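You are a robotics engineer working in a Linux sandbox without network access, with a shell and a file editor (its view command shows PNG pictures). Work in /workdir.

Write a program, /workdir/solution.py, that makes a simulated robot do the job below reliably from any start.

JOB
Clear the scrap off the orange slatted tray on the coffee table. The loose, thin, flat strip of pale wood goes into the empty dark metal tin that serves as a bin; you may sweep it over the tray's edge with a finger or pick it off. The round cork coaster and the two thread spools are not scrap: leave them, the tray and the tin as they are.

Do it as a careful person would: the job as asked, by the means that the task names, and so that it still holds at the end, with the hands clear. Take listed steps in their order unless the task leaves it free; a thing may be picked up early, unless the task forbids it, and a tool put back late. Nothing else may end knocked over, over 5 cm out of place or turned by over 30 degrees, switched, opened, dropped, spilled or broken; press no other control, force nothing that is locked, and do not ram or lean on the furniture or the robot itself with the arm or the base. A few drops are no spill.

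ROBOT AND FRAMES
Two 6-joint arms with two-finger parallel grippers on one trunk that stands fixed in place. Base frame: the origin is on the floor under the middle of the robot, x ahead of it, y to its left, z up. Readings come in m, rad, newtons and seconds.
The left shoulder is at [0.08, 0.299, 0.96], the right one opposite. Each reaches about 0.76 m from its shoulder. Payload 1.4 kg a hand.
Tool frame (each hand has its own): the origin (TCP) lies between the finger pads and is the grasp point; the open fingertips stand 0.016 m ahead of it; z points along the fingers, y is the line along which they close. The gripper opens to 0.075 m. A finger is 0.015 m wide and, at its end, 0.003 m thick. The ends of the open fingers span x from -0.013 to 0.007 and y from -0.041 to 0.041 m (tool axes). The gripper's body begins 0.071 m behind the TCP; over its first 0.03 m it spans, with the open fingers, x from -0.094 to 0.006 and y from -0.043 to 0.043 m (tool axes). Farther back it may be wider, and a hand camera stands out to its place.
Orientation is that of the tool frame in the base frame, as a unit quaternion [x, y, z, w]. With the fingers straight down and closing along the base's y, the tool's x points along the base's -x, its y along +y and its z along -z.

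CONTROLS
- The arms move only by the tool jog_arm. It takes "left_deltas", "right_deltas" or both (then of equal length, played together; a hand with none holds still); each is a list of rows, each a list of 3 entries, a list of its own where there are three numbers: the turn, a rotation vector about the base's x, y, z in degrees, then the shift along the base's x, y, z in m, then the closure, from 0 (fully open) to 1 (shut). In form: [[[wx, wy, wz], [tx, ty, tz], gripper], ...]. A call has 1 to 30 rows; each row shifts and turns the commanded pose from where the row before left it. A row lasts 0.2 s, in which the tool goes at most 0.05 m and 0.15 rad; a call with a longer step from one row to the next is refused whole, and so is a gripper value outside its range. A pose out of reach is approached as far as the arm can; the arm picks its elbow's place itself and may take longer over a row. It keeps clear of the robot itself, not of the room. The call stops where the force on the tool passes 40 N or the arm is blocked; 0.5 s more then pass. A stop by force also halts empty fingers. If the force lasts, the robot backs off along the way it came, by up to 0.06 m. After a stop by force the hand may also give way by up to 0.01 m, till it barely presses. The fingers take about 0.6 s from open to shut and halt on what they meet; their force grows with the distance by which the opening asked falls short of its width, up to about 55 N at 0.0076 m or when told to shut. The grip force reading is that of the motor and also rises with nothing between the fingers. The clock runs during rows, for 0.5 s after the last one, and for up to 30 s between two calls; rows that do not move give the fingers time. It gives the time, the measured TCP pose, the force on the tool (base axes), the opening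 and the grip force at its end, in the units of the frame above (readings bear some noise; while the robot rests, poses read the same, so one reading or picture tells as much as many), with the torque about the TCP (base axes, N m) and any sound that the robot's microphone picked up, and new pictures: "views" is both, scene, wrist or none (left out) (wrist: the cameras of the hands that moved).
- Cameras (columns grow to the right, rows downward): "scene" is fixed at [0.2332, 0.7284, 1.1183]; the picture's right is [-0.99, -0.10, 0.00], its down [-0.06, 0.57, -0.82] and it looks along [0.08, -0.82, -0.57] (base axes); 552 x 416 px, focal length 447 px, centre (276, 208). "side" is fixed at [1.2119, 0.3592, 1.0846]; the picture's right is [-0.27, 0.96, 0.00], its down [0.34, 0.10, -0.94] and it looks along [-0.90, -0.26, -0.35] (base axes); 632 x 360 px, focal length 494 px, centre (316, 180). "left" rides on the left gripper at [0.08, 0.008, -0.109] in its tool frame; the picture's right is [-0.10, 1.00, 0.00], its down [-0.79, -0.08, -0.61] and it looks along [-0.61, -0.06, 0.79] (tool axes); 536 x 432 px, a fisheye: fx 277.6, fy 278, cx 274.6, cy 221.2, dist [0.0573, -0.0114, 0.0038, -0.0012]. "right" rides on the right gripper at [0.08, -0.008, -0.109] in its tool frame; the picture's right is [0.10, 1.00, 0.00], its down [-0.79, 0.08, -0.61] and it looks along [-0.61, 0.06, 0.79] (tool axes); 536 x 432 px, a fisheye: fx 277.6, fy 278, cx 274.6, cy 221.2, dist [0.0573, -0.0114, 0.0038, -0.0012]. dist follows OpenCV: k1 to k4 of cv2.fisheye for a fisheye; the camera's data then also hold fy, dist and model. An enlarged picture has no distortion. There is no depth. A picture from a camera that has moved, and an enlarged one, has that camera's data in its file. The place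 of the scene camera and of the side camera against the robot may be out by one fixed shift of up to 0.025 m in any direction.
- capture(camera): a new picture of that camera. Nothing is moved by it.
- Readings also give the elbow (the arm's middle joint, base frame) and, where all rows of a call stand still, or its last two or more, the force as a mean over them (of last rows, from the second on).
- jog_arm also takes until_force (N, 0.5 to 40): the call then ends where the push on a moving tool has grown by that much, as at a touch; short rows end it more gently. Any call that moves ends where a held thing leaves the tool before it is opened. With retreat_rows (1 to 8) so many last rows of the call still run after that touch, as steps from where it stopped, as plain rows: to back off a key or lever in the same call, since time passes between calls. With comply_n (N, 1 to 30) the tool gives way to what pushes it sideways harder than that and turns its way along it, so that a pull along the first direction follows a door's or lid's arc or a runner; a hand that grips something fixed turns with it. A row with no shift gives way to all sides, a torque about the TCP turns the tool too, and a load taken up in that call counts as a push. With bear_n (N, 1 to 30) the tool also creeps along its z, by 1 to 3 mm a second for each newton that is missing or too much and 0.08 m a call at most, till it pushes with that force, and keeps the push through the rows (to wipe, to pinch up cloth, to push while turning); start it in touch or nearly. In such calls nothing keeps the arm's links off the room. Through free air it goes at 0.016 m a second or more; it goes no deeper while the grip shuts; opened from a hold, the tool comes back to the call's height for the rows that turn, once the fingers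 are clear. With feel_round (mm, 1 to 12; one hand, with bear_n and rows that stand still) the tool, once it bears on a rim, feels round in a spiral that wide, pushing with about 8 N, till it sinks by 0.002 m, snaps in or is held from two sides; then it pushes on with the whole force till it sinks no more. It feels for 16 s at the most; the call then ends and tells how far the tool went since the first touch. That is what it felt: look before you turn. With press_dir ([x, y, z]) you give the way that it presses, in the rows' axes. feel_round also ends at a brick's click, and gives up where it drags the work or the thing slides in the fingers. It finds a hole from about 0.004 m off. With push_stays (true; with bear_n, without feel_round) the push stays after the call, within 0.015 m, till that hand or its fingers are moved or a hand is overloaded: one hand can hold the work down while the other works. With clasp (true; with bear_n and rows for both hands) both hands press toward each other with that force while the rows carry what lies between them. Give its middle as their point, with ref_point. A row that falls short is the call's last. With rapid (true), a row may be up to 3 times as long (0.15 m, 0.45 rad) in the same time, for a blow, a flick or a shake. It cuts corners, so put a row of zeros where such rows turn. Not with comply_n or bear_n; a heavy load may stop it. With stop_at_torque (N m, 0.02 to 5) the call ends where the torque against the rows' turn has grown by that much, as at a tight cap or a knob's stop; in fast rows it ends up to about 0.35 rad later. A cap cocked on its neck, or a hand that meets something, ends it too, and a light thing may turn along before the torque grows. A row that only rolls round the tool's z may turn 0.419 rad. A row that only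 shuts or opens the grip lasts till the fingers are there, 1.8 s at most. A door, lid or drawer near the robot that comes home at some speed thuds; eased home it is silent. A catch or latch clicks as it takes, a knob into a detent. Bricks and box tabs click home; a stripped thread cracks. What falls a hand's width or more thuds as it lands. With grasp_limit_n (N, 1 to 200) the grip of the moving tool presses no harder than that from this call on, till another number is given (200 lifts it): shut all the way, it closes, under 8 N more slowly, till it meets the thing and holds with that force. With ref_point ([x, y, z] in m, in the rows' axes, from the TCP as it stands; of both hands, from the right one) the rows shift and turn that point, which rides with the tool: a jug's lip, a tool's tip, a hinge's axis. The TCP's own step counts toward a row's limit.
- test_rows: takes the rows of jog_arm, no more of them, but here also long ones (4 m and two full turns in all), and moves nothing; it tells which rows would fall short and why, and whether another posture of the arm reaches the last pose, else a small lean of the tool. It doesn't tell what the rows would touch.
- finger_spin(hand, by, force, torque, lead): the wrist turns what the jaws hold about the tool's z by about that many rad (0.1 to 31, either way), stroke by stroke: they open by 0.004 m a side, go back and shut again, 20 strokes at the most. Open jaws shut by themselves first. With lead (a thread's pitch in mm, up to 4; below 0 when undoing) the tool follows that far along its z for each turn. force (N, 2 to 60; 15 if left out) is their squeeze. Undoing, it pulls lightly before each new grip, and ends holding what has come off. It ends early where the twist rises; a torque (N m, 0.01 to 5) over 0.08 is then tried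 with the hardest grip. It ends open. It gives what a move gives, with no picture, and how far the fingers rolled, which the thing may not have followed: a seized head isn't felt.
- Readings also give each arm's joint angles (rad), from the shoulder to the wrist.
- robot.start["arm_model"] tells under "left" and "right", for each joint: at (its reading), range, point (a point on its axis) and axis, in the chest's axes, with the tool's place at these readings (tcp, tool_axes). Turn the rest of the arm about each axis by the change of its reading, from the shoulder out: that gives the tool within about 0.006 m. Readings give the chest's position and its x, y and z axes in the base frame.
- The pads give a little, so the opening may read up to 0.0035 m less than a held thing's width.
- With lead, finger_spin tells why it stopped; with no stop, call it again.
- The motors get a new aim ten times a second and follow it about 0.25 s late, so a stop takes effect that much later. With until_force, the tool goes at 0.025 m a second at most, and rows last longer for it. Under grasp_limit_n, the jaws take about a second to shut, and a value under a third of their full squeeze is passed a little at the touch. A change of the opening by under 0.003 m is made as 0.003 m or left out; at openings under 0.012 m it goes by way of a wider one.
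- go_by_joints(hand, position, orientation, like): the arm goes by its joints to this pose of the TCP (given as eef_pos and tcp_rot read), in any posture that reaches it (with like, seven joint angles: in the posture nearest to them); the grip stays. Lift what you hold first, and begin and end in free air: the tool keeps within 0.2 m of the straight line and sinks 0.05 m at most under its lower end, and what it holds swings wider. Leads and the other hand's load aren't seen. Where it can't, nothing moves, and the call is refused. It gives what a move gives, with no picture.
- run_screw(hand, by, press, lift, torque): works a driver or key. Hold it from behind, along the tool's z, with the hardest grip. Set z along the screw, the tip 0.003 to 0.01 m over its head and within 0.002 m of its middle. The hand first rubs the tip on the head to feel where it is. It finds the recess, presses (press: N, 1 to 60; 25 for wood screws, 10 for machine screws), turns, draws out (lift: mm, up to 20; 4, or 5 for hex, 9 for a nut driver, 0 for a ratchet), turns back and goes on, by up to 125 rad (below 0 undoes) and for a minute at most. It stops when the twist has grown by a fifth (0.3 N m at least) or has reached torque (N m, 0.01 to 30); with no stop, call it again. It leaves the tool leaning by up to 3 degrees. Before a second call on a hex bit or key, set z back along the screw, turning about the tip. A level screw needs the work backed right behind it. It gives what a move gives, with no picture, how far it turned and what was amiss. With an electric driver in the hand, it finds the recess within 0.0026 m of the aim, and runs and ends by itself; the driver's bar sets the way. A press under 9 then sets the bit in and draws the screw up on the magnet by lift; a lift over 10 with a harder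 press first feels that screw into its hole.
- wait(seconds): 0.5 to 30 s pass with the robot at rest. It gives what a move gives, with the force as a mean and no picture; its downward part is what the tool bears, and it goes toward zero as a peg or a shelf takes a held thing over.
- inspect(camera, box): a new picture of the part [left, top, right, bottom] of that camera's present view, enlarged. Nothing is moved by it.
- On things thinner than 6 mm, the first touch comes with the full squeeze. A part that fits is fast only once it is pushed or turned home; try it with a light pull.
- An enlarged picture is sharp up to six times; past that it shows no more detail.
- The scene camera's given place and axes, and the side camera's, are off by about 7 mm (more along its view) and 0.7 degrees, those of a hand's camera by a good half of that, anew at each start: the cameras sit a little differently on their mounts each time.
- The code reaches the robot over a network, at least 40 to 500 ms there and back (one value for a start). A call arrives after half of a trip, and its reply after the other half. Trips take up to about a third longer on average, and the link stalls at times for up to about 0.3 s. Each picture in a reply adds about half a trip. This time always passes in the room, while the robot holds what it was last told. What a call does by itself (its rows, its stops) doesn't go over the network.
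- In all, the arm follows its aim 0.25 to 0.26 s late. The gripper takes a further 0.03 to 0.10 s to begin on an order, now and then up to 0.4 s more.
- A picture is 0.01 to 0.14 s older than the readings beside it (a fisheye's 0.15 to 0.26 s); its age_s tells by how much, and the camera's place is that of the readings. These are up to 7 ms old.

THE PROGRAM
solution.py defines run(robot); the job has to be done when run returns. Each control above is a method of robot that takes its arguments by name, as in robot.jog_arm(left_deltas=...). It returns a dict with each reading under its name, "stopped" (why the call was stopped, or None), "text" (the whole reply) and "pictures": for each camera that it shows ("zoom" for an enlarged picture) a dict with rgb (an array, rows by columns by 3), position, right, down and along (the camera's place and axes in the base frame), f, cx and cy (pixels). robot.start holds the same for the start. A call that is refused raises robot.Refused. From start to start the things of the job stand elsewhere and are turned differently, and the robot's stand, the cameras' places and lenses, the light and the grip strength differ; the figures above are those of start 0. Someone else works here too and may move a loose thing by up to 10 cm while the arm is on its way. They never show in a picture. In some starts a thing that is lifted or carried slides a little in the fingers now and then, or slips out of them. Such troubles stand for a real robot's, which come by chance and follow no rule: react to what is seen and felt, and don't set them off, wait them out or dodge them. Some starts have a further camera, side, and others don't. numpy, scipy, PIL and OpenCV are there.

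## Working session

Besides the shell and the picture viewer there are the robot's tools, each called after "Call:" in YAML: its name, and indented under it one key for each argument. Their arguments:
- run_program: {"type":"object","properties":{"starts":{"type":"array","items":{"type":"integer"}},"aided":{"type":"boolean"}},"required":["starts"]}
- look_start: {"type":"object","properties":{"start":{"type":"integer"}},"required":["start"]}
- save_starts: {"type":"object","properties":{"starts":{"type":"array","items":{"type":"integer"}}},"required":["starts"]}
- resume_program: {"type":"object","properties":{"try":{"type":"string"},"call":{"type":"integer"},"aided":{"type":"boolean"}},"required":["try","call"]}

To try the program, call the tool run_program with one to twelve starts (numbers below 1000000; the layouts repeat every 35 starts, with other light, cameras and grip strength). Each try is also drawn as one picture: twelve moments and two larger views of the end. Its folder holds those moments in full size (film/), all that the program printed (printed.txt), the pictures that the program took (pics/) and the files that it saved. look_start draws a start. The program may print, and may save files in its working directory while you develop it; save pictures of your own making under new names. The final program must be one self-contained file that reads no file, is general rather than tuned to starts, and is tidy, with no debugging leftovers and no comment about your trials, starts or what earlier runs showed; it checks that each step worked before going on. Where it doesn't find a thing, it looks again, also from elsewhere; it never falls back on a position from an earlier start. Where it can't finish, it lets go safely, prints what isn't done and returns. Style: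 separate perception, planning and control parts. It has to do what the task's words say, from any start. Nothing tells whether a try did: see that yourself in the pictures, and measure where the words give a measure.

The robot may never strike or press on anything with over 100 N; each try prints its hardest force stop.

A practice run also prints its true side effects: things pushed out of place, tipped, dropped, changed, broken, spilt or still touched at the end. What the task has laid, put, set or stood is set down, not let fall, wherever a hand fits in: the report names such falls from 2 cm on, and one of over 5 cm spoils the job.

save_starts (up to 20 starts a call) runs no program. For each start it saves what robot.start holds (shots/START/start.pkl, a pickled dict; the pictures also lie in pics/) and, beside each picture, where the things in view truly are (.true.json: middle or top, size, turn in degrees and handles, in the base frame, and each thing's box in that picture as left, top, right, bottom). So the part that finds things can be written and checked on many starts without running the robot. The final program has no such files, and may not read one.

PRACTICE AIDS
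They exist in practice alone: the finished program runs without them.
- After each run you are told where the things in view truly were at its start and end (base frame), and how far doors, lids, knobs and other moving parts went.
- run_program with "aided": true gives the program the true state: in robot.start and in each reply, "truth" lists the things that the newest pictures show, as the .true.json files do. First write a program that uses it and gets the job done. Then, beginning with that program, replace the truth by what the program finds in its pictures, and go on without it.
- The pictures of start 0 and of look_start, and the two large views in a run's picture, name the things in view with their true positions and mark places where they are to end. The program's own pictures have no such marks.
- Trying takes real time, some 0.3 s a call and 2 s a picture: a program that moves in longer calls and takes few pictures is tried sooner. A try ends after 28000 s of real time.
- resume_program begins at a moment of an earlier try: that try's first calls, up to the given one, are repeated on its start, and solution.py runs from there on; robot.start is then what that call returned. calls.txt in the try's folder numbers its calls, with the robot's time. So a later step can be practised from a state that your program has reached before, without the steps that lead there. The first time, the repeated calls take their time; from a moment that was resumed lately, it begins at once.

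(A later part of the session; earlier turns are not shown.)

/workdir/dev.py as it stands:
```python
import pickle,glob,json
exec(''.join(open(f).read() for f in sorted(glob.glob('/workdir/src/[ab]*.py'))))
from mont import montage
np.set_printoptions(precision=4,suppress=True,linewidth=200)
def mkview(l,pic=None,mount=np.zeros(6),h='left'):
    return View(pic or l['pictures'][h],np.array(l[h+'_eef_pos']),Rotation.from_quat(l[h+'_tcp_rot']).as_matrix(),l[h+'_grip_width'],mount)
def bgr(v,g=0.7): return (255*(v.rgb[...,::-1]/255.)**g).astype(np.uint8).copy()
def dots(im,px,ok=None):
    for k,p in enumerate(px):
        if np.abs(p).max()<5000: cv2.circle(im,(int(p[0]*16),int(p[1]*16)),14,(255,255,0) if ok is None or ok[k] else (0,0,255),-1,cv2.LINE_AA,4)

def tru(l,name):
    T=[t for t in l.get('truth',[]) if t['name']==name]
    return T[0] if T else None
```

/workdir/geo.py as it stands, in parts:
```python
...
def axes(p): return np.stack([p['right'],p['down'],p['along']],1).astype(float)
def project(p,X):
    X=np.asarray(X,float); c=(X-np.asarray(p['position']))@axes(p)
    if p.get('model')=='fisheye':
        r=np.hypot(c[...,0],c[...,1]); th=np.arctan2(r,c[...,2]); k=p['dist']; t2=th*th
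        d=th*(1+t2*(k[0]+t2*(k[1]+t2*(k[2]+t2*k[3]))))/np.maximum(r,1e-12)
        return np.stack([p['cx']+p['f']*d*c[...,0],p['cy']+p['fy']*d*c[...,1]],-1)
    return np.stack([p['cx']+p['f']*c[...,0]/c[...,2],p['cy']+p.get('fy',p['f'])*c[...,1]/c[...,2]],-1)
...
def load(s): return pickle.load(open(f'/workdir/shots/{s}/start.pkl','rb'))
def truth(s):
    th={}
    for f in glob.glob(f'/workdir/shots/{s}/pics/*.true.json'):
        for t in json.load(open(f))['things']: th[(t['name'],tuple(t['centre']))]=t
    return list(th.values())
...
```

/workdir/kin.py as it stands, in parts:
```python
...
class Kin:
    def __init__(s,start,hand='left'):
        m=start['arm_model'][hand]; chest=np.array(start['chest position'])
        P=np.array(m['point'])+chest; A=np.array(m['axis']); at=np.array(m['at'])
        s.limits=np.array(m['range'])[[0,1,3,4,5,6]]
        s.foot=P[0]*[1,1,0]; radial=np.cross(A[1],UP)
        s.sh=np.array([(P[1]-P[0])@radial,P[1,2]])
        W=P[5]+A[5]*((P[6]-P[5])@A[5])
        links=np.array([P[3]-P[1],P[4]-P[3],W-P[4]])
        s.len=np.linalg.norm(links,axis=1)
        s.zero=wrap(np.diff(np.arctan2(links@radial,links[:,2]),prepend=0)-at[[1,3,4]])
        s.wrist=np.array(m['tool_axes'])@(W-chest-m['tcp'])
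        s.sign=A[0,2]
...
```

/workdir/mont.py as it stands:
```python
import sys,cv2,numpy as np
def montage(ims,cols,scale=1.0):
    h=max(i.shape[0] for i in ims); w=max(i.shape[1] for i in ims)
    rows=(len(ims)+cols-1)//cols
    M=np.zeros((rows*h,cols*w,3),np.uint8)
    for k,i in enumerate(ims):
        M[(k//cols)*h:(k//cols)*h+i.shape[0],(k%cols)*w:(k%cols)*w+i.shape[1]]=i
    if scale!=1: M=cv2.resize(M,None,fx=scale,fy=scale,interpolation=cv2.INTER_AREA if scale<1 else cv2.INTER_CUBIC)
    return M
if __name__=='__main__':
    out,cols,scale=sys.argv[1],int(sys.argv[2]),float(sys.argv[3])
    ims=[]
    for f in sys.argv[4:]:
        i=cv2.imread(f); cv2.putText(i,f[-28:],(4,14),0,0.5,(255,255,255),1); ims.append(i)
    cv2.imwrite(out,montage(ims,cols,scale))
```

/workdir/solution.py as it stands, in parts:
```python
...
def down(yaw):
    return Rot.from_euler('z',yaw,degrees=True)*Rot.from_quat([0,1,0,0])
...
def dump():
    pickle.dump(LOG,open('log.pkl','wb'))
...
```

```bash
cd /workdir; mkdir -p old; cp src/* old/; rm src/*
cat > src/a_head.py <<'E'
"""Takes the wooden strip off the slatted tray and lays it into the tin, with the left hand.

Perception fits the outlines of strip, tin and tray in the pictures of the hand's camera.
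Planning chooses hand poses and routes that are in reach and clear of the things around.
Control moves in stages, and looks or feels after each of them.

A pose is [x, y, z, yaw, pitch, roll] of the point between the fingertips (m, degrees). At zero
angles the fingers point down and the camera is on the robot's side of them.
"""
import itertools
from dataclasses import dataclass

import cv2
import numpy as np
from scipy.optimize import least_squares
from scipy.spatial.transform import Rotation

# ------------------------------------------------------------------------------------------ shapes

UP = np.array([0.0, 0.0, 1.0])

STRIP_SIZE, STRIP_THICKNESS = np.array([0.110, 0.018]), 0.003
TIN_RIM, TIN_FLOOR = np.array([0.250, 0.130]), np.array([0.205, 0.090])
TIN_LIP, TIN_CORNER, TIN_DEPTH, TIN_HEIGHT = 0.009, 0.016, 0.066, 0.070
TRAY_LENGTH, TRAY_HEIGHT = 0.360, 0.194
# Half of the tray's arch: distance from its middle, height against its top.
TRAY_ARCH = np.array([[0.0, 0.0], [0.045, 0.0], [0.075, -0.006], [0.100, -0.020],
                      [0.120, -0.046], [0.134, -0.085], [0.135, -TRAY_HEIGHT]])
SPOOL_TOP = 0.055

FULL_OPENING = 0.075
TIP = np.array([0.0, 0.0, 0.016])
# Sections through a finger, from its tip: tool z, back x, front x, thickness.
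FINGER = np.array([[0.016, -0.0068, 0.005, 0.0027], [-0.0113, -0.0269, 0.006, 0.0072],
                   [-0.046, -0.070, 0.006, 0.0219], [-0.064, -0.094, 0.006, 0.024]])
SHOULDER_BEAM = np.array([[-0.09, -0.44, 0.79], [0.16, 0.44, 0.855]])
COLUMN_RADIUS = 0.085


class Setback(Exception):
    """A step has failed; the job goes on from a fresh look."""


class GiveUp(Exception):
    """The job can't be carried on."""


def unit(v):
    return v / np.maximum(np.linalg.norm(v, axis=-1, keepdims=True), 1e-12)


def dot(a, b):
    return (a * b).sum(-1)


def wrap(angle, period=360.0):
    return (angle + period / 2) % period - period / 2


def turn(vector):
    """Rotation matrix of a rotation vector in degrees."""
    return Rotation.from_rotvec(vector, degrees=True).as_matrix()


def box_corners(low, high):
    return np.array(list(itertools.product(*zip(low, high))))


def finger_corners(opening, side):
    """Corners of one finger in the tool frame, section by section."""
    return np.array([[[x, side * (opening / 2 + y), z] for x in (back, front) for y in (0, thick)]
                     for z, back, front, thick in FINGER])


def palm_corners(opening):
    half_width = max(0.045, opening / 2 + 0.03)
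    return box_corners([-0.1, -half_width, -0.09], [0.006, half_width, -0.062])


@dataclass
class Thing:
    """Where a thing is: the middle of its top, and its axes (x lengthwise, z up)."""
    centre: np.ndarray
    axes: np.ndarray

    @classmethod
    def level(cls, centre, yaw):
        return cls(np.asarray(centre, float), turn([0, 0, yaw]))

    @property
    def yaw(self):
        return np.degrees(np.arctan2(self.axes[1, 0], self.axes[0, 0]))

    def world(self, points):
        return points @ self.axes.T + self.centre

    def local(self, points):
        return (points - self.centre) @ self.axes

    def facing(self, yaw):
        """The same thing, counted from whichever end puts its x nearer to yaw."""
        if abs(wrap(self.yaw - yaw)) <= 90:
            return self
        return Thing(self.centre, self.axes * [-1, -1, 1])


@dataclass
class Scene:
    tin: Thing = None
    tray: Thing = None

    @property
    def table_height(self):
        return self.tin.centre[2] - TIN_HEIGHT

    def in_tin(self, thing):
        place = self.tin.local(thing.centre)
        return np.all(np.abs(place[:2]) < TIN_RIM / 2 - TIN_LIP) and place[2] < -0.01

    def on_tray(self, thing):
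        return thing.centre[2] > self.table_height + TRAY_HEIGHT / 2


E
cat > src/b_perc.py <<'E'
# -------------------------------------------------------------------------------------- perception

class View:
    """A picture of the hand's fisheye camera, with the hand as it stood.

    mount corrects the camera's seat on the hand: a shift and a turn, both in tool axes.
    """

    def __init__(self, picture, tcp, tool, opening, mount):
        self.picture, self.tcp, self.tool = picture, tcp, tool
        self.opening, self.mount = opening, mount
        self.rgb = picture['rgb'].astype(np.float32)
        seat = np.stack([picture['right'], picture['down'], picture['along']], 1)
        self.position = picture['position'] + tool @ mount[:3]
        self.axes = tool @ turn(mount[3:]) @ tool.T @ seat
        self.framed = self._shrunk(self.rgb.max(2) >= 4)
        self.clear = self.framed & self._shrunk(self._beside_hand())

    def remounted(self, mount):
        return View(self.picture, self.tcp, self.tool, self.opening, mount)

    def project(self, points):
        lens = self.picture
        ray = (points - self.position) @ self.axes
        angle = np.arctan2(np.hypot(ray[..., 0], ray[..., 1]), ray[..., 2])
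        square = np.minimum(angle, 1.5) ** 2
        radius = angle * (1 + square * np.polyval(lens['dist'][::-1], square))
        offset = unit(ray[..., :2]) * radius[..., None] * [lens['f'], lens['fy']]
        return offset + [lens['cx'] - 0.5, lens['cy'] - 0.5]

    def on_hand(self, points):
        return self.tcp + points @ self.tool.T

    def at(self, image, points):
        """An image's values where the points appear."""
        return sample(image, self.project(points))

    def sees(self, points):
        """Which points are in the picture and hidden by no part of the robot."""
        ray = points - self.position
        ray[np.abs(ray) < 1e-9] = 1e-9
        a = (SHOULDER_BEAM[0] - 0.01 - self.position) / ray
        b = (SHOULDER_BEAM[1] + 0.01 - self.position) / ray
        enter, leave = np.minimum(a, b).max(-1), np.maximum(a, b).min(-1)
        return (self.at(self.clear, points) > 0) & ~((enter < leave) & (leave > 0) & (enter < 1))

    def _beside_hand(self):
        clear = np.ones(self.rgb.shape[:2], np.uint8)
        parts = [palm_corners(self.opening)]
        for side in (-1, 1):
            sections = finger_corners(self.opening, side)
            parts += [np.vstack(pair) for pair in zip(sections, sections[1:])]
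        for corners in parts:
            dense = np.linspace(corners[:, None], corners[None], 5).reshape(-1, 3)
            outline = self.project(self.on_hand(dense)).astype(np.int32)
            cv2.fillConvexPoly(clear, cv2.convexHull(outline), 0)
        return clear

    @staticmethod
    def _shrunk(mask):
        return cv2.erode(mask.astype(np.uint8), np.ones((7, 7), np.uint8), borderValue=0)


def sample(image, pixels):
    grid = pixels.astype(np.float32).reshape(-1, pixels.shape[-2], 2)
    values = cv2.remap(image, grid, None, cv2.INTER_LINEAR, borderMode=cv2.BORDER_CONSTANT)
    return values.reshape(pixels.shape[:-1] + image.shape[2:])


def plan_grid(centre, radius, cell):
    steps = np.arange(-int(radius / cell), int(radius / cell) + 1) * cell
    x, y = np.meshgrid(steps, steps)
    return np.stack([x, y, 0 * x], -1) + centre


def pale_wood(rgb):
    return np.log(rgb[..., 1] + 1.5 * rgb[..., 2] + 80)


def metal_grey(rgb):
    return np.clip((rgb[..., 2] + 4) / (rgb[..., 0] + 4), 0.5, 0.92)


def finger_grey(rgb):
    return -np.minimum(rgb[..., 0] - rgb[..., 2], 80)


def orange(rgb):
    """1 on the tray, the gaps between its slats included, and 0 elsewhere."""
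    red, green, blue = np.moveaxis(rgb + 2, -1, 0)
    mask = (red > 45) & (blue < 0.3 * green + 0.06 * red) & (np.abs(green / red - 0.6) < 0.12)
    mask = cv2.morphologyEx(mask.astype(np.uint8), cv2.MORPH_OPEN, np.ones((3, 3), np.uint8))
    return cv2.morphologyEx(mask, cv2.MORPH_CLOSE, np.ones((11, 11), np.uint8)).astype(np.float32)


class Outline:
    """Points on straight edges, across which a colour feature falls by contrast or more.

    Each edge is (start, end, number of points); the higher value is to its left in a picture.
    """

    def __init__(self, edges, feature, contrast):
        self.feature, self.contrast = feature, contrast
        self.edge = np.repeat(np.arange(len(edges)), [n for _, _, n in edges])
        start, end = (np.array([e[k] for e in edges], float)[self.edge] for k in (0, 1))
        share = np.concatenate([(np.arange(n) + 0.5) / n for _, _, n in edges])
        self.points = start + share[:, None] * (end - start)
        self.directions = unit(end - start)


def rectangle_edges(size, corner, side_points, end_points):
    x, y = size / 2
    return [((x - corner, y, 0), (corner - x, y, 0), side_points),
            ((-x, y - corner, 0), (-x, corner - y, 0), end_points),
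            ((corner - x, -y, 0), (x - corner, -y, 0), side_points),
            ((x, corner - y, 0), (x, y - corner, 0), end_points)]


def tray_edges():
    """The arch at both ends, and between them the foot of the wall on the +y side."""
    arch = np.vstack([TRAY_ARCH[1] * [-1, 1], TRAY_ARCH[1:]])
    end = np.c_[np.full(len(arch), TRAY_LENGTH / 2), arch]
    chain = np.vstack([end, end[::-1] * [-1, 1, 1]])
    counts = [8, 3, 3, 3, 4, 8]
    return list(zip(chain, chain[1:], counts + [24] + counts[::-1]))


def finger_edges(opening):
    edges = []
    for side in (-1, 1):
        sections = finger_corners(opening, side)
        chain = np.vstack([sections[2::-1, 3], sections[0, 2], sections[:2, 0]])[::side]
        edges += zip(chain, chain[1:], [14, 14, 4, 4, 14][::side])
    return edges


STRIP = Outline(rectangle_edges(STRIP_SIZE, 0.001, 22, 8), pale_wood, 0.05)
TIN = Outline(rectangle_edges(TIN_RIM, TIN_CORNER, 36, 24), metal_grey, 0.06)
TRAY = Outline(tray_edges(), orange, 0.3)


def nearest_edges(view, feature, points, directions, reach, usable):
    """For each outline point: the best edge within reach pixels, its normal and its contrast."""
    pixels = view.project(points)
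    normal = unit(view.project(points + 1e-3 * directions) - pixels) @ [[0, 1], [-1, 0]]
    steps = np.arange(-reach, reach + 0.1, 0.25)
    line = pixels[:, None] + steps[:, None] * normal[:, None]
    gap = 1.25 * normal[:, None]
    drop = (sample(feature, line - gap) - sample(feature, line + gap)) * sample(usable, line)
    best = np.argmax(drop * (1 - 0.5 * (steps / reach) ** 2), axis=1)
    near = np.abs(steps - steps[best][:, None]) <= 1.5
    peak = np.where(near, drop, 0).max(1)
    weight = near * (np.maximum(drop - 0.6 * peak[:, None], 0) + 1e-9)
    return pixels + normal * (dot(weight, steps) / weight.sum(1))[:, None], normal, peak


def fit_outline(view, outline, placed, spread, reaches, usable):
    """Finds the parameters for which placed(parameters), a Thing, puts an outline on edges.

    spread is how far from zero each parameter is expected; reaches are search widths in pixels.
    Returns the parameters, and which of the outline's points lie on an edge.
    """
    feature = cv2.GaussianBlur(outline.feature(view.rgb), (0, 0), 0.5)
    scaled = np.zeros(len(spread))
    for reach in reaches:
        thing = placed(scaled * spread)
        edge, normal, peak = nearest_edges(view, feature, thing.world(outline.points),
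                                           outline.directions @ thing.axes.T, reach, usable)
        found = peak > outline.contrast

        def misses(s):
            return dot(view.project(placed(s * spread).world(outline.points)) - edge, normal)

        def residuals(s):
            miss = misses(s)[found] / max(0.3, reach / 8)
            return np.r_[np.sign(miss) * np.sqrt(np.log1p(miss ** 2) * 20 / len(found)), s]

        scaled = least_squares(residuals, scaled, max_nfev=25).x
    return scaled * spread, found & (np.abs(misses(scaled)) < 1.2)


def fit_mount(view):
    """The camera's true seat on the hand, from the fingers; and how well both of them fit."""
    camera = view.tool.T @ (view.position - view.tcp)

    def placed(change):
        back = turn(view.mount[3:]) @ turn(view.mount[3:] + change[3:]).T
        return Thing(view.on_hand(camera - back @ (camera + change[:3])), view.tool @ back)

    fingers = Outline(finger_edges(view.opening), finger_grey, 12)
    spread = np.array([0.006, 0.006, 0.006, 0.5, 0.5, 0.5])
    change, on_edge = fit_outline(view, fingers, placed, spread, (20, 12, 6, 3, 2), view.framed)
    return view.mount + change, min(half.mean() for half in np.split(on_edge, 2))


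@dataclass
class Match:
    """A fitted thing. Per edge: the share of it that is seen, and of that the share that fits."""
    thing: Thing
    seen: np.ndarray
    fitting: np.ndarray

    @property
    def score(self):
        return np.mean(self.seen * (2 * self.fitting - 1))


def refine(view, outline, guess, spread, reaches):
    """Fits a thing's pose; spread is the guess's likely error along its axes, then about them."""
    def placed(p):
        return Thing(guess.world(p[:3]), guess.axes @ turn(p[3:]))

    parameters, on_edge = fit_outline(view, outline, placed, np.array(spread), reaches, view.clear)
    thing = placed(parameters)
    seen = view.sees(thing.world(outline.points))
    total, seen, fitting = (np.bincount(outline.edge, w) for w in (None, seen, seen & on_edge))
    return Match(thing, seen / total, (fitting + 0.5) / (seen + 0.5))


def propose(view, outline, centre, heights, radius, cell, count):
    """The likeliest places of a flat outline that lies level near centre, at one of the heights."""
    feature = outline.feature(view.rgb)
    yaws = np.arange(0, 180, 4.5)
    half = int(np.linalg.norm(outline.points, axis=1).max() / cell) + 2
    kernels = np.zeros((len(yaws), 2, 2 * half + 1, 2 * half + 1), np.float32)
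    for kernel, yaw in zip(kernels, yaws):
        flat_axes = turn([0, 0, yaw])[:2].T
        column, row = (np.rint(outline.points @ flat_axes / cell).astype(int) + half).T
        for plane, inward in zip(kernel, (np.cross(UP, outline.directions) @ flat_axes).T):
            np.add.at(plane, (row, column), inward)
    found = []
    for height in heights:
        grid = plan_grid([centre[0], centre[1], height], radius + half * cell, cell)
        slope_y, slope_x = np.gradient(cv2.GaussianBlur(view.at(feature, grid), (0, 0), 0.8))
        scale = view.sees(grid) / (np.hypot(slope_x, slope_y) + outline.contrast / 2)
        slopes = [cv2.GaussianBlur(s * scale, (0, 0), 0.6) for s in (slope_x, slope_y)]
        scores = np.array([sum(cv2.filter2D(s, -1, k) for s, k in zip(slopes, kernel))
                           for kernel in kernels])[:, half:-half, half:-half]
        best = scores.max(0)
        peaks = np.argwhere(best == cv2.dilate(best, np.ones((9, 9), np.uint8)))
        for row, column in peaks[np.argsort(-best[tuple(peaks.T)])[:count]]:
            place = Thing.level(grid[row + half, column + half], yaws[scores[:, row, column].argmax()])
            found.append((best[row, column], place))
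    return [place for _, place in sorted(found, key=lambda item: -item[0])[:count]]


def inner_colour(view, outline, thing):
    """Green and blue of a thing's inside, as shares of its red."""
    points = thing.world(np.vstack([outline.points * [0.8, share, 0] for share in (0.3, 0.6)]))
    seen = view.sees(points)
    colour = np.median(view.at(view.rgb, points)[seen], axis=0) + 1 if seen.any() else np.ones(3)
    return colour[1:] / colour[0]


def best_match(matches, last):
    """The best match's thing, or None. The first one is favoured where it continues the last."""
    if not matches:
        return None
    favoured = last is not None and np.linalg.norm(matches[0].thing.centre - last.centre) < 0.02
    scores = [m.score + 0.05 * (favoured and m is matches[0]) for m in matches]
    thing = matches[int(np.argmax(scores))].thing
    return thing if last is None else thing.facing(last.yaw)


def find_tin(view, last=None):
    """The tin's rim: anywhere before the robot, or near where it was last."""
    if last is None:
        guesses = propose(view, TIN, [0.4, 0.15], np.arange(0.42, 0.68, 0.03), 0.35, 0.004, 5)
    else:
        heights = last.centre[2] + np.array([-0.012, 0, 0.012])
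        guesses = [last] + propose(view, TIN, last.centre, heights, 0.14, 0.004, 3)
    spread = [0.012, 0.012, 0.012, 2.5, 2.5, 3]
    matches = [refine(view, TIN, guess, spread, (12, 6, 3, 2)) for guess in guesses]
    least_seen = 0.85 if last is None else 0.4
    tin = best_match([m for m in matches if m.seen.mean() > least_seen
                      and np.average(m.fitting, weights=m.seen) > 0.65
                      and inner_colour(view, TIN, m.thing)[1] > 0.6], last)
    return tin and Thing.level(tin.centre, tin.yaw)


def find_tray(view, top, last=None):
    """The tray, with its top at about that height, as seen from beside its wall."""
    guess = last
    if last is None:
        grid = plan_grid([0.4, -0.1, top - 0.03], 0.45, 0.01)
        covered = grid[(view.at(orange(view.rgb), grid) > 0.5) & view.sees(grid)]
        if len(covered) < 150:
            return None
        toward_camera = unit((view.position - covered.mean(0)) * [1, 1, 0])
        guess = Thing.level([*(covered.mean(0) - 0.07 * toward_camera)[:2], top], 0)
    spread = [0.05, 0.05, 0.005, 0.5, 0.5, 10] if last is None else [0.02, 0.02, 0.003, 0.5, 0.5, 2]
    match = refine(view, TRAY, guess, spread, (50, 30, 15, 8))
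    if np.sum(match.seen * match.fitting) < 1.5:
        return None
    return Thing.level(match.thing.centre, match.thing.yaw)


def pick_strip(view, guesses, last=None):
    matches = []
    for guess in guesses:
        match = refine(view, STRIP, guess, [0.01, 0.01, 0.015, 3, 4, 4], (10, 6, 3, 2))
        green, blue = inner_colour(view, STRIP, match.thing)
        whole = match.seen.mean() > 0.6 and match.fitting[::2].min() > 0.6
        if whole and match.score > 0.35 and 0.66 < green < 0.95 and 0.24 < blue < 0.7:
            matches.append(match)
    return best_match(matches, last)


def follow_strip(view, last):
    """The strip, at or near where it was last."""
    heights = last.centre[2] + np.array([-0.012, 0, 0.012])
    guesses = propose(view, STRIP, last.centre, heights, 0.13, 0.002, 4)
    return pick_strip(view, [Thing.level(last.centre, last.yaw)] + guesses, last)


def find_strip(view, scene):
    """The strip, wherever it lies: on the tray, in the tin or on the table."""
    slack = np.array([-0.015, 0.005, 0.025])
    between = (scene.tray.centre + scene.tin.centre) / 2
    for centre, height, radius in [(scene.tray.centre, scene.tray.centre[2], 0.2),
                                   (scene.tin.centre, scene.table_height, 0.1),
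                                   (between, scene.table_height, 0.35)]:
        strip = pick_strip(view, propose(view, STRIP, centre, height + slack, radius, 0.002, 6))
        if strip:
            return strip
    return None


def tray_beside(view, strip, alongs):
    """For grips at these places along the strip: the share of bare tray under the fingertips."""
    patch = np.array([[x, side * y, -STRIP_THICKNESS] for x in np.linspace(-0.012, 0.012, 7)
                      for y in np.linspace(0.014, 0.027, 5) for side in (-1, 1)])
    points = strip.world(patch + np.outer(alongs, [1, 0, 0])[:, None])
    return np.where(view.sees(points), view.at(orange(view.rgb), points), 0.9).mean(1)


E
cat > src/c_plan.py <<'E'
# ---------------------------------------------------------------------------------------- planning

GRIP_OPENING = 0.038
HOVER = 0.085
RIM_GAP = 0.035


def hand_axes(poses):
    angles = poses[..., 3:].reshape(-1, 3) * [1, -1, 1]
    upright = Rotation.from_euler('ZYX', angles, degrees=True).as_matrix()
    return upright.reshape(poses.shape[:-1] + (3, 3)) * [-1, 1, -1]


def pose_of(tcp, tool):
    yaw, pitch, roll = Rotation.from_matrix(tool * [-1, 1, -1]).as_euler('ZYX', degrees=True)
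    return np.r_[tcp + tool @ TIP, wrist_yaw(yaw), -pitch, roll]


def wrist_yaw(yaw):
    """The yaw, counted so that its jump lies outside the wrist's range."""
    return wrap(yaw + 35) - 35


def raised(poses, height):
    return poses + np.multiply.outer(height, [0, 0, 1, 0, 0, 0])


def spheres(points, radius):
    points = np.reshape(points, (-1, 3))
    return np.c_[points, np.full(len(points), radius)]


def finger_spheres(opening):
    """The outer corners of both fingers, in the tool frame."""
    sections = np.array([finger_corners(opening, side)[:, [1, 3]] for side in (-1, 1)])
    return spheres(np.linspace(sections[:, :-1], sections[:, 1:], 3, endpoint=False), 0)


def body_spheres(opening):
    """The palm, the gripper's motor and the camera, in the tool frame."""
    palm = palm_corners(opening)[::2] * [1, 1, 0] + [0, 0, -0.062]
    return np.vstack([spheres(np.linspace(palm[:2], palm[2:], 7), 0),
                      spheres([[-0.044, 0, z] for z in (-0.11, -0.14, -0.166)], 0.032),
                      spheres([[x, 0.008, -0.122] for x in (0.01, 0.03, 0.05, 0.07)], 0.01),
                      spheres([0.085, 0.008, -0.118], 0.019)])


def strip_spheres(held):
    """The edges of a strip that is given as a Thing in the tool frame."""
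    return spheres(held.world(STRIP.points[::4]), 0)


class Kinematics:
    """The left arm: a turret, three links in an upright plane and a two-axis wrist."""

    def __init__(self, start):
        model, chest = start['arm_model']['left'], np.array(start['chest position'])
        point, axis = np.array(model['point']) + chest, np.array(model['axis'])
        radial = np.cross(axis[1], UP)
        wrist = point[5] + axis[5] * dot(point[6] - point[5], axis[5])
        links = np.diff([point[1], point[3], point[4], wrist], axis=0)
        slopes = np.arctan2(links @ radial, links[:, 2])
        self.limits = np.array(model['range'])[[0, 1, 3, 4, 5, 6]]
        self.foot, self.turret_sign = point[0] * [1, 1, 0], axis[0, 2]
        self.shoulder = np.array([dot(point[1] - point[0], radial), point[1, 2]])
        self.lengths = np.linalg.norm(links, axis=1)
        self.zeros = wrap(np.diff(slopes, prepend=0) - np.array(model['at'])[[1, 3, 4]], 2 * np.pi)
        self.wrist = np.array(model['tool_axes']) @ (wrist - chest - model['tcp'])

    def solve(self, tcp, tool):
        """How much reach is to spare (m; below 0: out of reach), and spheres on the forearm."""
        upper, fore, last = self.lengths
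        x, z = tool[..., 0], tool[..., 2]
        wrist = tcp + tool @ self.wrist
        radial = unit((wrist - self.foot) * [1, 1, 0])
        across = np.cross(UP, radial)
        link = unit(z - across * dot(z, across)[..., None])
        outward = np.cross(across, link) * -1
        joint = wrist - last * link
        out, up = dot(joint - self.foot, radial) - self.shoulder[0], joint[..., 2] - self.shoulder[1]
        span = np.hypot(out, up)
        bend = np.arccos(np.clip((span ** 2 - upper ** 2 - fore ** 2) / (2 * upper * fore), -1, 1))
        slope = np.arctan2(out, up) - np.arctan2(fore * np.sin(bend), upper + fore * np.cos(bend))
        dip = np.arctan2(dot(link, radial), link[..., 2]) - slope - bend
        angles = np.stack([self.turret_sign * np.arctan2(radial[..., 1], radial[..., 0]),
                           slope - self.zeros[0], bend - self.zeros[1],
                           wrap(dip - self.zeros[2], 2 * np.pi),
                           np.pi / 2 + np.arcsin(dot(z, across)),
                           np.arctan2(dot(np.cross(outward, x), z), -dot(outward, x))], -1)
        margin = np.minimum(angles - self.limits[:, 0], self.limits[:, 1] - angles).min(-1)
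        elbow = (self.foot + radial * (self.shoulder[0] + upper * np.sin(slope))[..., None]
                 + UP * (self.shoulder[1] + upper * np.cos(slope))[..., None])
        centres = [wrist + 0.06 * outward, wrist]
        centres += [joint + share * (elbow - joint) for share in (0, 0.2, 0.4, 0.6)]
        return np.minimum(upper + fore - span, 0.2 * margin), np.stack(centres, -2)


def box_distance(points, low, high):
    beyond = np.maximum(low - points, points - high)
    return np.linalg.norm(np.maximum(beyond, 0), axis=-1) + np.minimum(beyond.max(-1), 0)


def trunk_distance(points):
    column = np.hypot(points[..., 0], points[..., 1]) - COLUMN_RADIUS
    return np.minimum(column, box_distance(points, *SHOULDER_BEAM))


def tin_distance(tin, points):
    """Distance from the tin's walls."""
    place = tin.local(points)
    flat, above = np.abs(place[..., :2]), place[..., 2]
    depth = np.clip(-above / TIN_DEPTH, 0, 1)[..., None]
    inside = (TIN_RIM / 2 - TIN_LIP) * (1 - depth) + TIN_FLOOR / 2 * depth
    aside = np.maximum((inside - flat).min(-1), (flat - TIN_RIM / 2).max(-1))
    return (np.hypot(np.maximum(aside, 0), np.maximum(above, 0))
            + np.minimum(np.maximum(aside, above), 0))


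def tray_distance(tray, points):
    place = np.abs(tray.local(points)[..., :2])
    section = np.stack([place[..., 1], points[..., 2] - tray.centre[2]], -1)
    normals = unit(np.diff(TRAY_ARCH, axis=0)) @ [[0, 1], [-1, 0]]
    arch = (section @ normals.T - dot(TRAY_ARCH[1:], normals)).max(-1)
    return np.maximum(arch, place[..., 0] - TRAY_LENGTH / 2)


def spool_distance(tray, points):
    """Distance from the space over the tray's flat top in which spools may stand."""
    half = np.array([TRAY_LENGTH / 2, TRAY_ARCH[1, 0], SPOOL_TOP])
    return box_distance(tray.local(points), -half, half)


def shortfall(value, wanted, scale):
    return (np.maximum(wanted - value, 0) / scale) ** 2


def minimise(cost, middle, spread, count=400, rounds=6):
    """Random search that narrows round its best samples; cost takes rows of parameters."""
    random = np.random.default_rng(0)
    best = middle = np.array(middle, float)
    for _ in range(rounds):
        samples = np.vstack([best, middle + spread * random.normal(size=(count, len(middle)))])
        costs = cost(samples)
        elite = samples[np.argsort(costs)[:count // 16]]
        best, middle, spread = elite[0], elite.mean(0), 1.3 * elite.std(0)
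    return best, costs.min()


@dataclass
class Stance:
    """A hand pose that is fixed to a thing: the fingertips' place in its frame, and the angles."""
    place: np.ndarray
    angles: np.ndarray

    def pose(self, thing):
        yaw = wrist_yaw(thing.yaw + self.angles[..., :1])
        return np.concatenate([thing.world(self.place), yaw, self.angles[..., 1:]], -1)


class Planner:
    def __init__(self, start, scene):
        self.arm, self.scene = Kinematics(start), scene

    def assess(self, poses, opening, held=None, landing=False):
        """For each pose: the reach to spare, and the clearance from all that is known.

        When landing, the fingers and what they hold may meet the tray's top and the table.
        """
        tool = hand_axes(poses)
        tcp = poses[..., :3] - tool @ TIP
        spare, forearm = self.arm.solve(tcp, tool)
        body = body_spheres(opening)
        hand = np.vstack([body, finger_spheres(opening)] + ([strip_spheres(held)] if held else []))
        points = tcp[..., None, :] + hand[:, :3] @ np.swapaxes(tool, -1, -2)
        points = np.concatenate([forearm, points], -2)
        radii = np.r_[np.full(forearm.shape[-2], 0.035), hand[:, 3]]
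        may_touch = landing & (np.arange(len(radii)) >= forearm.shape[-2] + len(body))
        distance = trunk_distance(points)
        tin, tray = self.scene.tin, self.scene.tray
        if tin:
            table = np.where(may_touch, 1, points[..., 2] - self.scene.table_height)
            distance = np.minimum.reduce([distance, table, tin_distance(tin, points)])
        if tray:
            on_top = may_touch & (points[..., 2] > tray.centre[2] - 0.04)
            spools = np.where(may_touch, 1, spool_distance(tray, points))
            distance = np.minimum.reduce([distance, spools,
                                          np.where(on_top, 1, tray_distance(tray, points))])
        return spare, (distance - radii).min(-1)

    def _best_stance(self, thing, stance_of, preference, middle, spread, rises, held=None):
        """The cheapest stance, facing either way, from which the hand can rise freely."""
        def judged(stance):
            poses = raised(stance.pose(thing), rises[:, None])
            spare, clearance = self.assess(poses, GRIP_OPENING, held, landing=True)
            return spare.min(0), clearance.min(0)

        options = []
        for sign in (1, -1):
            def cost(p):
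                stance = stance_of(p, sign)
                spare, clearance = judged(stance)
                return (shortfall(spare, 0.035, 0.007) + shortfall(clearance, 0.02, 0.004)
                        + preference(p, stance))

            best, lowest = minimise(cost, middle, np.array(spread))
            spare, clearance = judged(stance_of(best[None], sign))
            if spare[0] > 0.004 and clearance[0] > 0.002:
                options.append((lowest, stance_of(best, sign)))
        return min(options, key=lambda option: option[0])[1] if options else None

    def grip(self, strip, alongs, free):
        """A stance across the strip's width; free tells how bare the ground is beside alongs."""
        def stance_of(p, sign):
            along, pitch = np.clip(p[..., 0], alongs[0], alongs[-1]), np.clip(p[..., 1], 0, 45)
            zero = np.zeros_like(along)
            return Stance(np.stack([-sign * along, zero, zero], -1),
                          np.stack([zero + 90 * (1 - sign), pitch, zero], -1))

        def preference(p, stance):
            blocked = 1 - np.interp(stance.place[:, 0], alongs, free)
            return ((p[:, 0] - 0.034) / 0.02) ** 2 + (p[:, 1] / 12) ** 2 + 60 * blocked

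        return self._best_stance(strip, stance_of, preference, [0.02, 15], [0.025, 15],
                                 np.array([0, 0.03, 0.06, HOVER]))

    def placing(self, held):
        """A stance with the fingertips on the tin's floor and the held strip inside."""
        def stance_of(p, sign):
            floor = np.full(p.shape[:-1], -TIN_DEPTH)
            return Stance(np.stack([sign * p[..., 0], sign * p[..., 1], floor], -1),
                          p[..., 2:] + [90 * (1 - sign), 0, 0])

        def preference(p, stance):
            poses = stance.pose(self.scene.tin)
            slant = (hand_axes(poses) @ held.axes[:, 0])[:, 2]
            usual = (p - [-0.045, 0, 0, 0, 0]) / [0.02, 0.015, 15, 40, 15]
            return dot(usual, usual) + (slant / 0.2) ** 2 + ((poses[:, 3] + 45) / 100) ** 2

        return self._best_stance(self.scene.tin, stance_of, preference, [-0.04, 0, 0, 10, 0],
                                 [0.02, 0.01, 12, 12, 10], np.linspace(0, TIN_DEPTH + RIM_GAP, 6), held)

    def over_rim(self, pose, held):
        """The pose, raised till the fingers and the strip are safely above the tin's rim."""
        droop = ((strip_spheres(held)[:, :3] - TIP) @ hand_axes(pose).T)[:, 2].min()
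        return raised(pose, TIN_DEPTH + RIM_GAP - min(droop, 0))

    def route(self, start, goal, opening, held=None):
        """Two poses to pass on the way to goal, and goal; or None if there is no safe way."""
        direct = np.linspace(start, goal, 4)[1:3].ravel()
        spare_at_ends, room_at_ends = self.assess(np.array([start, goal]), opening, held)

        def judged(p):
            ends = np.broadcast_to([[start], [goal]], (2, len(p), 6))
            corners = np.array([ends[0], p[:, :6], p[:, 6:], ends[1]])
            poses = np.linspace(corners[:-1], corners[1:], 7, endpoint=False)
            legs = np.linalg.norm(np.diff(corners, axis=0) * [1, 1, 1, 2e-3, 2e-3, 2e-3], axis=-1)
            return *self.assess(poses, opening, held), legs

        def cost(p):
            spare, clearance, legs = judged(p)
            risk = shortfall(spare, 0.025, 0.005) + shortfall(clearance, 0.045, 0.01)
            return (legs * (1 + risk.mean(0)) + legs ** 2).sum(0) + 0.05 * risk.max((0, 1))

        best, _ = minimise(cost, direct, np.tile([0.05, 0.05, 0.04, 15, 6, 3], 2), 128, 8)
        spare, clearance, _ = judged(best[None])
        if (spare.min() < min(0.002, spare_at_ends.min() - 0.002)
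                or clearance.min() < min(0.008, room_at_ends.min() - 0.002)):
            return None
        return [best[:6], best[6:], goal]


E
cat > src/d_ctrl.py <<'E'
# ----------------------------------------------------------------------------------------- control

PARKING_PLACE = np.array([0.30, -0.42, 0.94])
VANTAGES = np.array([[0.38, 0.18, 0.90, -90, 0, 0], [0.42, 0.06, 0.86, -90, 8, 0],
                     [0.33, 0.02, 0.86, -90, 5, 0], [0.42, 0.30, 0.90, -90, 0, 0],
                     [0.34, 0.12, 0.90, -135, 0, 0], [0.42, 0.16, 0.80, -45, 0, 0]])
GRIP_FORCE = 20
ATTEMPTS = 6


class Hand:
    """The left hand: moves it, and keeps its latest readings."""

    def __init__(self, robot):
        self.robot, self.reply = robot, robot.start
        self.closure, self.holding = 0.0, False
        self.mount, self.mount_quality = np.zeros(6), 0.0

    @property
    def tcp(self):
        return np.array(self.reply['left_eef_pos'])

    @property
    def tool(self):
        return Rotation.from_quat(self.reply['left_tcp_rot']).as_matrix()

    @property
    def pose(self):
        return pose_of(self.tcp, self.tool)

    @property
    def opening(self):
        return self.reply['left_grip_width']

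    def grips_strip(self):
        return abs(self.opening - STRIP_SIZE[1]) < 0.005

    def follow(self, poses, stride=0.025):
        """Moves through the poses in straight lines, and comes to rest."""
        path = [self.pose]
        for pose in poses:
            change = pose - path[-1]
            steps = max(np.linalg.norm(change[:3]) / stride, np.abs(change[3:]).sum() / 5, 1)
            path += list(np.linspace(path[-1], pose, int(np.ceil(steps)) + 1)[1:])
        tools = Rotation.from_matrix(hand_axes(np.array(path)))
        turns = (tools[1:] * tools[:-1].inv()).as_rotvec(degrees=True)
        shifts = np.diff(np.array(path)[:, :3] - tools.apply(TIP), axis=0)
        rows = list(zip(turns, shifts)) + [(np.zeros(3), np.zeros(3))] * 2
        for first in range(0, len(rows), 30):
            self._jog(rows[first:first + 30])

    def settle(self, pose, tolerance=0.006, stride=0.015):
        """Goes to a pose nearby, and makes up for what the soft joints leave undone."""
        for _ in range(3):
            error = pose - self.pose
            if np.linalg.norm(error[:3]) < tolerance and np.abs(error[3:]).max() < 2.5:
                break
            self.follow([pose], stride)
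        if np.linalg.norm(pose[:3] - self.pose[:3]) > 0.025:
            raise Setback('the hand did not get to where it was sent')

    def touch_down(self, height, slack):
        """Sinks in short steps to a light touch, which is expected within slack of that height."""
        step, levels = 0.003, [self.pose[2]]
        while levels[-1] > height - slack:
            self._jog([(np.zeros(3), -step * UP)])
            levels.append(self.pose[2])
            if len(levels) > 2 and levels[-3] - levels[-1] < 0.4 * step and levels[-1] < height + slack:
                return
            if len(levels) > 5 and levels[-6] - levels[-1] < step:
                raise Setback('the fingers met something on their way down')

    def set_opening(self, opening):
        self.closure, self.holding = 1 - opening / FULL_OPENING, False
        self._jog([(np.zeros(3), np.zeros(3))] * 3)

    def close(self):
        self.closure = 1.0
        self._jog([(np.zeros(3), np.zeros(3))] * 4, grasp_limit_n=GRIP_FORCE)
        self.holding = self.grips_strip()

    def look(self, calibrate=False):
        picture = self.robot.capture(camera='left')['pictures']['left']
        view = View(picture, self.tcp, self.tool, self.opening, self.mount)
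        if calibrate:
            mount, quality = fit_mount(view.remounted(np.zeros(6)))
            if quality > max(0.3, self.mount_quality):
                self.mount, self.mount_quality = mount, quality
                return view.remounted(mount)
        return view

    def _jog(self, rows, **options):
        deltas = [[spin.tolist(), shift.tolist(), self.closure] for spin, shift in rows]
        self.reply = self.robot.jog_arm(left_deltas=deltas, views='none', **options)
        if self.holding and not self.grips_strip():
            self.holding = False
            raise Setback('the strip slipped out of the fingers')
        if self.reply['stopped']:
            raise Setback(self.reply['stopped'])


class Job:
    def __init__(self, robot):
        self.robot, self.hand, self.scene = robot, Hand(robot), Scene()
        self.planner = Planner(robot.start, self.scene)
        self.held = None

    def carry_out(self):
        self.park_right_hand()
        for _ in range(ATTEMPTS):
            try:
                if not self.hand.holding:
                    strip = self.survey()
                    if self.scene.in_tin(strip):
                        return
                    self.pick_up(strip)
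                self.lay_in_tin()
            except Setback as setback:
                print('Trying again:', setback)
            self.back_off()
        if self.hand.holding or not self.scene.in_tin(self.survey()):
            raise GiveUp('the strip could not be brought into the tin')

    def park_right_hand(self):
        way = PARKING_PLACE - self.robot.start['right_eef_pos']
        steps = int(np.linalg.norm(way) / 0.03) + 1
        rows = [[[0, 0, 0], (way / steps).tolist(), 0]] * steps
        self.hand.reply = self.robot.jog_arm(right_deltas=rows, views='none')
        if np.linalg.norm(PARKING_PLACE - self.hand.reply['right_eef_pos']) > 0.08:
            raise GiveUp('the right hand could not be moved out of the way')

    def travel(self, goal):
        held = self.held if self.hand.holding else None
        route = self.planner.route(self.hand.pose, goal, self.hand.opening, held)
        if route is None:
            raise Setback('no safe way was found')
        self.hand.follow(route, 0.02 if held else 0.03)
        self.hand.settle(goal, 0.01)

    def overviews(self):
        """Views from one vantage after the other, with the scene brought up to date."""
        for vantage in VANTAGES:
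            self.travel(vantage)
            view = self.hand.look()
            tin = find_tin(view) or (self.scene.tin and find_tin(view, self.scene.tin))
            if not tin:
                continue
            self.scene.tin = tin
            if not self.scene.tray:
                self.scene.tray = find_tray(view, self.scene.table_height + TRAY_HEIGHT)
            if self.scene.tray:
                yield view
        raise GiveUp('the tin, the tray or the strip is nowhere to be seen')

    def survey(self):
        """Finds the tin, the tray and the strip; returns the strip."""
        for view in self.overviews():
            strip = find_strip(view, self.scene)
            if strip:
                return strip

    def choose_grip(self, strip, view=None):
        alongs = np.linspace(-0.04, 0.04, 17)
        free = np.ones(len(alongs))
        if view and self.scene.on_tray(strip):
            free = tray_beside(view, strip, alongs)
        stance = self.planner.grip(strip, alongs, free)
        if stance is None:
            raise GiveUp('the strip lies where the hand cannot take it')
        return stance

    def see_strip(self, last):
        view = self.hand.look(calibrate=self.scene.on_tray(last))
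        strip = follow_strip(view, last)
        if strip is None:
            raise Setback('the strip is no longer where it was seen')
        return strip, view

    def pick_up(self, strip):
        hand = self.hand
        hand.set_opening(GRIP_OPENING)
        self.travel(raised(self.choose_grip(strip).pose(strip), HOVER))
        strip, view = self.see_strip(strip)
        stance = self.choose_grip(strip, view)
        if np.linalg.norm(stance.pose(strip)[:2] - hand.pose[:2]) > 0.03:
            self.travel(raised(stance.pose(strip), HOVER))
        hand.settle(raised(stance.pose(strip), HOVER))
        strip = self.line_up(strip, stance)
        hand.touch_down(stance.pose(strip)[2] - STRIP_THICKNESS, 0.01)
        self.held = Thing(hand.tool.T @ (strip.centre - hand.tcp) * [1, 0, 1], hand.tool.T @ strip.axes)
        hand.close()
        if not hand.holding:
            raise Setback('the fingers missed the strip')
        hand.follow([raised(hand.pose, 0.03)], 0.006)
        hand.settle(raised(stance.pose(strip), HOVER), 0.01)

    def line_up(self, strip, stance):
        """Brings the open fingers astride the strip and just above it; returns the strip."""
        for height in (0.05, 0.025, 0.015, 0.015, 0.015, 0.015):
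            self.hand.follow([raised(stance.pose(strip), height)], 0.012)
            last, (strip, _) = strip, self.see_strip(strip)
            if np.linalg.norm(strip.centre - last.centre) > 0.02 or abs(wrap(strip.yaw - last.yaw)) > 10:
                raise Setback('the strip has been moved')
            along, across, _ = np.abs(strip.local(self.hand.pose[:3]) - stance.place)
            if height < 0.02 and along < 0.004 and across < 0.002:
                break
        if along > 0.01 or across > 0.005:
            raise Setback('the fingers did not come to rest over the strip')
        return strip

    def see_tin(self):
        """Looks at the tin from close by; returns how far it is from where it was thought to be."""
        view, last = self.hand.look(), self.scene.tin
        tin = find_tin(view, last)
        if tin is None:
            self.back_off()
            next(self.overviews())
            return np.inf
        self.scene.tin = tin
        self.scene.tray = find_tray(view, self.scene.tray.centre[2], self.scene.tray) or self.scene.tray
        ends = np.array([[-0.1, 0, 0], [0.1, 0, 0]])
        return np.linalg.norm(tin.world(ends) - last.world(ends), axis=1).max()

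    def lay_in_tin(self):
        hand = self.hand
        stance = self.hover_over_tin()
        while hand.pose[2] > stance.pose(self.scene.tin)[2] + 0.025:
            goal = stance.pose(self.scene.tin)
            height = max(hand.pose[2] - goal[2] - 0.022, 0.015)
            level = hand.pose[2]
            hand.follow([raised(goal, height)], 0.008)
            if level - hand.pose[2] < 0.003:
                raise Setback('the hand met something on its way into the tin')
            if self.see_tin() > 0.015:
                raise Setback('the tin has been moved')
        hand.touch_down(stance.pose(self.scene.tin)[2], 0.012)
        hand.set_opening(GRIP_OPENING)

    def hover_over_tin(self):
        """Brings the strip over the tin's opening; returns the stance for laying it down."""
        for _ in range(5):
            stance = self.planner.placing(self.held)
            if stance is None:
                raise GiveUp('the tin stands where the hand cannot reach into it')
            self.travel(self.planner.over_rim(stance.pose(self.scene.tin), self.held))
            if self.see_tin() < 0.012:
                self.hand.settle(self.planner.over_rim(stance.pose(self.scene.tin), self.held))
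                return stance
        raise Setback('the tin could not be made out from above')

    def back_off(self):
        """Rises straight up till the fingers are clear of the things below them."""
        hand, scene = self.hand, self.scene
        if not hand.holding:
            hand.set_opening(GRIP_OPENING)
        if scene.tin and scene.tray:
            over_tray = hand.pose[2] > scene.tray.centre[2] - 0.03 and abs(scene.tray.local(hand.pose[:3])[1]) < 0.11
            safe = scene.tray.centre[2] + HOVER if over_tray else scene.tin.centre[2] + RIM_GAP + 0.01
            if hand.pose[2] < safe:
                hand.settle(raised(hand.pose, safe - hand.pose[2]), 0.01)
        if not hand.holding:
            hand.set_opening(FULL_OPENING)


def run(robot):
    job = Job(robot)
    try:
        job.carry_out()
    except (GiveUp, Setback, robot.Refused) as reason:
        print('Not done: the strip is not known to lie in the tin;', reason)
    else:
        print('Done: the strip lies in the tin.')
E
cat > devwrap.py <<'E'


import pickle as _pk, time as _tm, traceback as _tb
_LOG=[]; _run=run
def _spy(owner,name,keep=lambda a,r:r):
    f=getattr(owner,name) if not isinstance(owner,dict) else owner[name]
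    def g(*a,**k):
        t=_tm.process_time(); r=f(*a,**k); _LOG.append((name,_plain(keep(a,r)),_tm.process_time()-t)); return r
    if isinstance(owner,dict): owner[name]=g
    else: setattr(owner,name,g)
def _plain(r):
    if isinstance(r,(Thing,Stance)): return dict(vars(r))
    if isinstance(r,(list,tuple)): return [_plain(x) for x in r]
    return r
for _n in('find_tin','find_tray','find_strip','follow_strip','fit_mount'): _spy(globals(),_n)
for _n in('grip','placing','route'): _spy(Planner,_n)
class _R:
    def __init__(s,r): s._r=r; s.start=r.start; s.Refused=r.Refused
    def __getattr__(s,n):
        def g(**k):
            r=getattr(s._r,n)(**k); _LOG.append((n,(k,r),0)); return r
        return g
def run(robot):
    _LOG.append(('start',robot.start,0))
    try: _run(_R(robot))
    finally: _pk.dump(_LOG,open('log.pkl','wb'))
E
cat > mk.sh <<'E'
#!/bin/bash
cd /workdir; cat src/[a-d]*.py > final.py
if [ "$1" = dev ]; then cat final.py devwrap.py $2 > solution.py; else cp final.py solution.py; fi
python -c "import ast;ast.parse(open('solution.py').read())"; wc -l final.py
E
chmod +x mk.sh; sed -i 's/\[ab\]/[a-d]/' dev.py
cat > t8.py <<'E'
from dev import *
import geo,time,sys
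np.set_printoptions(precision=3)
for s in ([int(a) for a in sys.argv[1].split(',')] if len(sys.argv)>1 else range(35)):
    st=geo.load(s); T={t['name']:t for t in geo.truth(s)}
    tr=T['slatted sofa arm tray']; tn=T['loaf tin']
    sc=Scene(Thing.level(np.array(tn['centre'])+[0,0,.035],tn['yaw']),Thing.level(np.array(tr['centre'])+[0,0,.097],0))
    P=Planner(st,sc); strip=Thing.level(sc.tray.centre+[-.012,.033,.0025],86); t0=time.time()
    al=np.linspace(-.04,.04,17); g=P.grip(strip,al,np.where(al>.02,1,.7)); gp=g.pose(strip)
    tool=hand_axes(gp); tcp=gp[:3]-tool@TIP-[0,0,.006]
    held=Thing(tool.T@(strip.centre-tcp),tool.T@strip.axes); t1=time.time()
    p=P.placing(held); t2=time.time()
    print(s,'tray',sc.tray.centre[:2],'tin',sc.tin.centre[:2],tn['yaw'],'| grip',g.place[0].round(3),gp[3:5].round(),P.assess(raised(gp,np.array([0,HOVER])),GRIP_OPENING,None,True)[0],end=' ')
    if p is None: print('NO PLACING'); continue
    pp=p.pose(sc.tin); hv=P.over_rim(pp,held); a=P.assess(np.linspace(pp,hv,8),GRIP_OPENING,held,True)
    r=P.route(raised(gp,HOVER),hv,.018,held); t3=time.time()
    print('| place',p.place[:2],pp[3:].round(),'sp %.3f cl %.3f hv %.3f'%(a[0].min(),a[1].min(),hv[2]),end=' ')
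    if r is None: print('NO ROUTE'); continue
    c=np.array([raised(gp,HOVER)]+r); a=P.assess(np.linspace(c[:-1],c[1:],20),.018,held)
    print('| route sp %.3f cl %.3f'%(a[0].min(),a[1].min()),'t %.1f %.1f %.1f'%(t1-t0,t2-t1,t3-t2))
E
python t8.py
```

```text
0 tray [ 0.4  -0.09] tin [0.289 0.2  ] -70.0 | grip 0.034 [-94.   0.] [0.044 0.041] | place [-0.042  0.001] [-71.   2.   0.] sp 0.121 cl 0.014 hv 0.585 | route sp 0.041 cl 0.036 t 0.5 1.0 0.7
1 tray [ 0.35 -0.14] tin [0.366 0.144] 94.0 | grip 0.034 [-94.   1.] [0.038 0.035] | place [ 0.05  -0.001] [-87.   2.   0.] sp 0.119 cl 0.014 hv 0.585 | route sp 0.035 cl 0.036 t 0.5 0.9 0.7
2 tray [ 0.45 -0.19] tin [0.494 0.076] -154.0 | grip 0.04 [-94.  31.] [0.033 0.031] | place [0.041 0.005] [29. 16. -3.] sp 0.041 cl 0.011 hv 0.603 | route sp 0.031 cl 0.038 t 0.5 0.9 0.7
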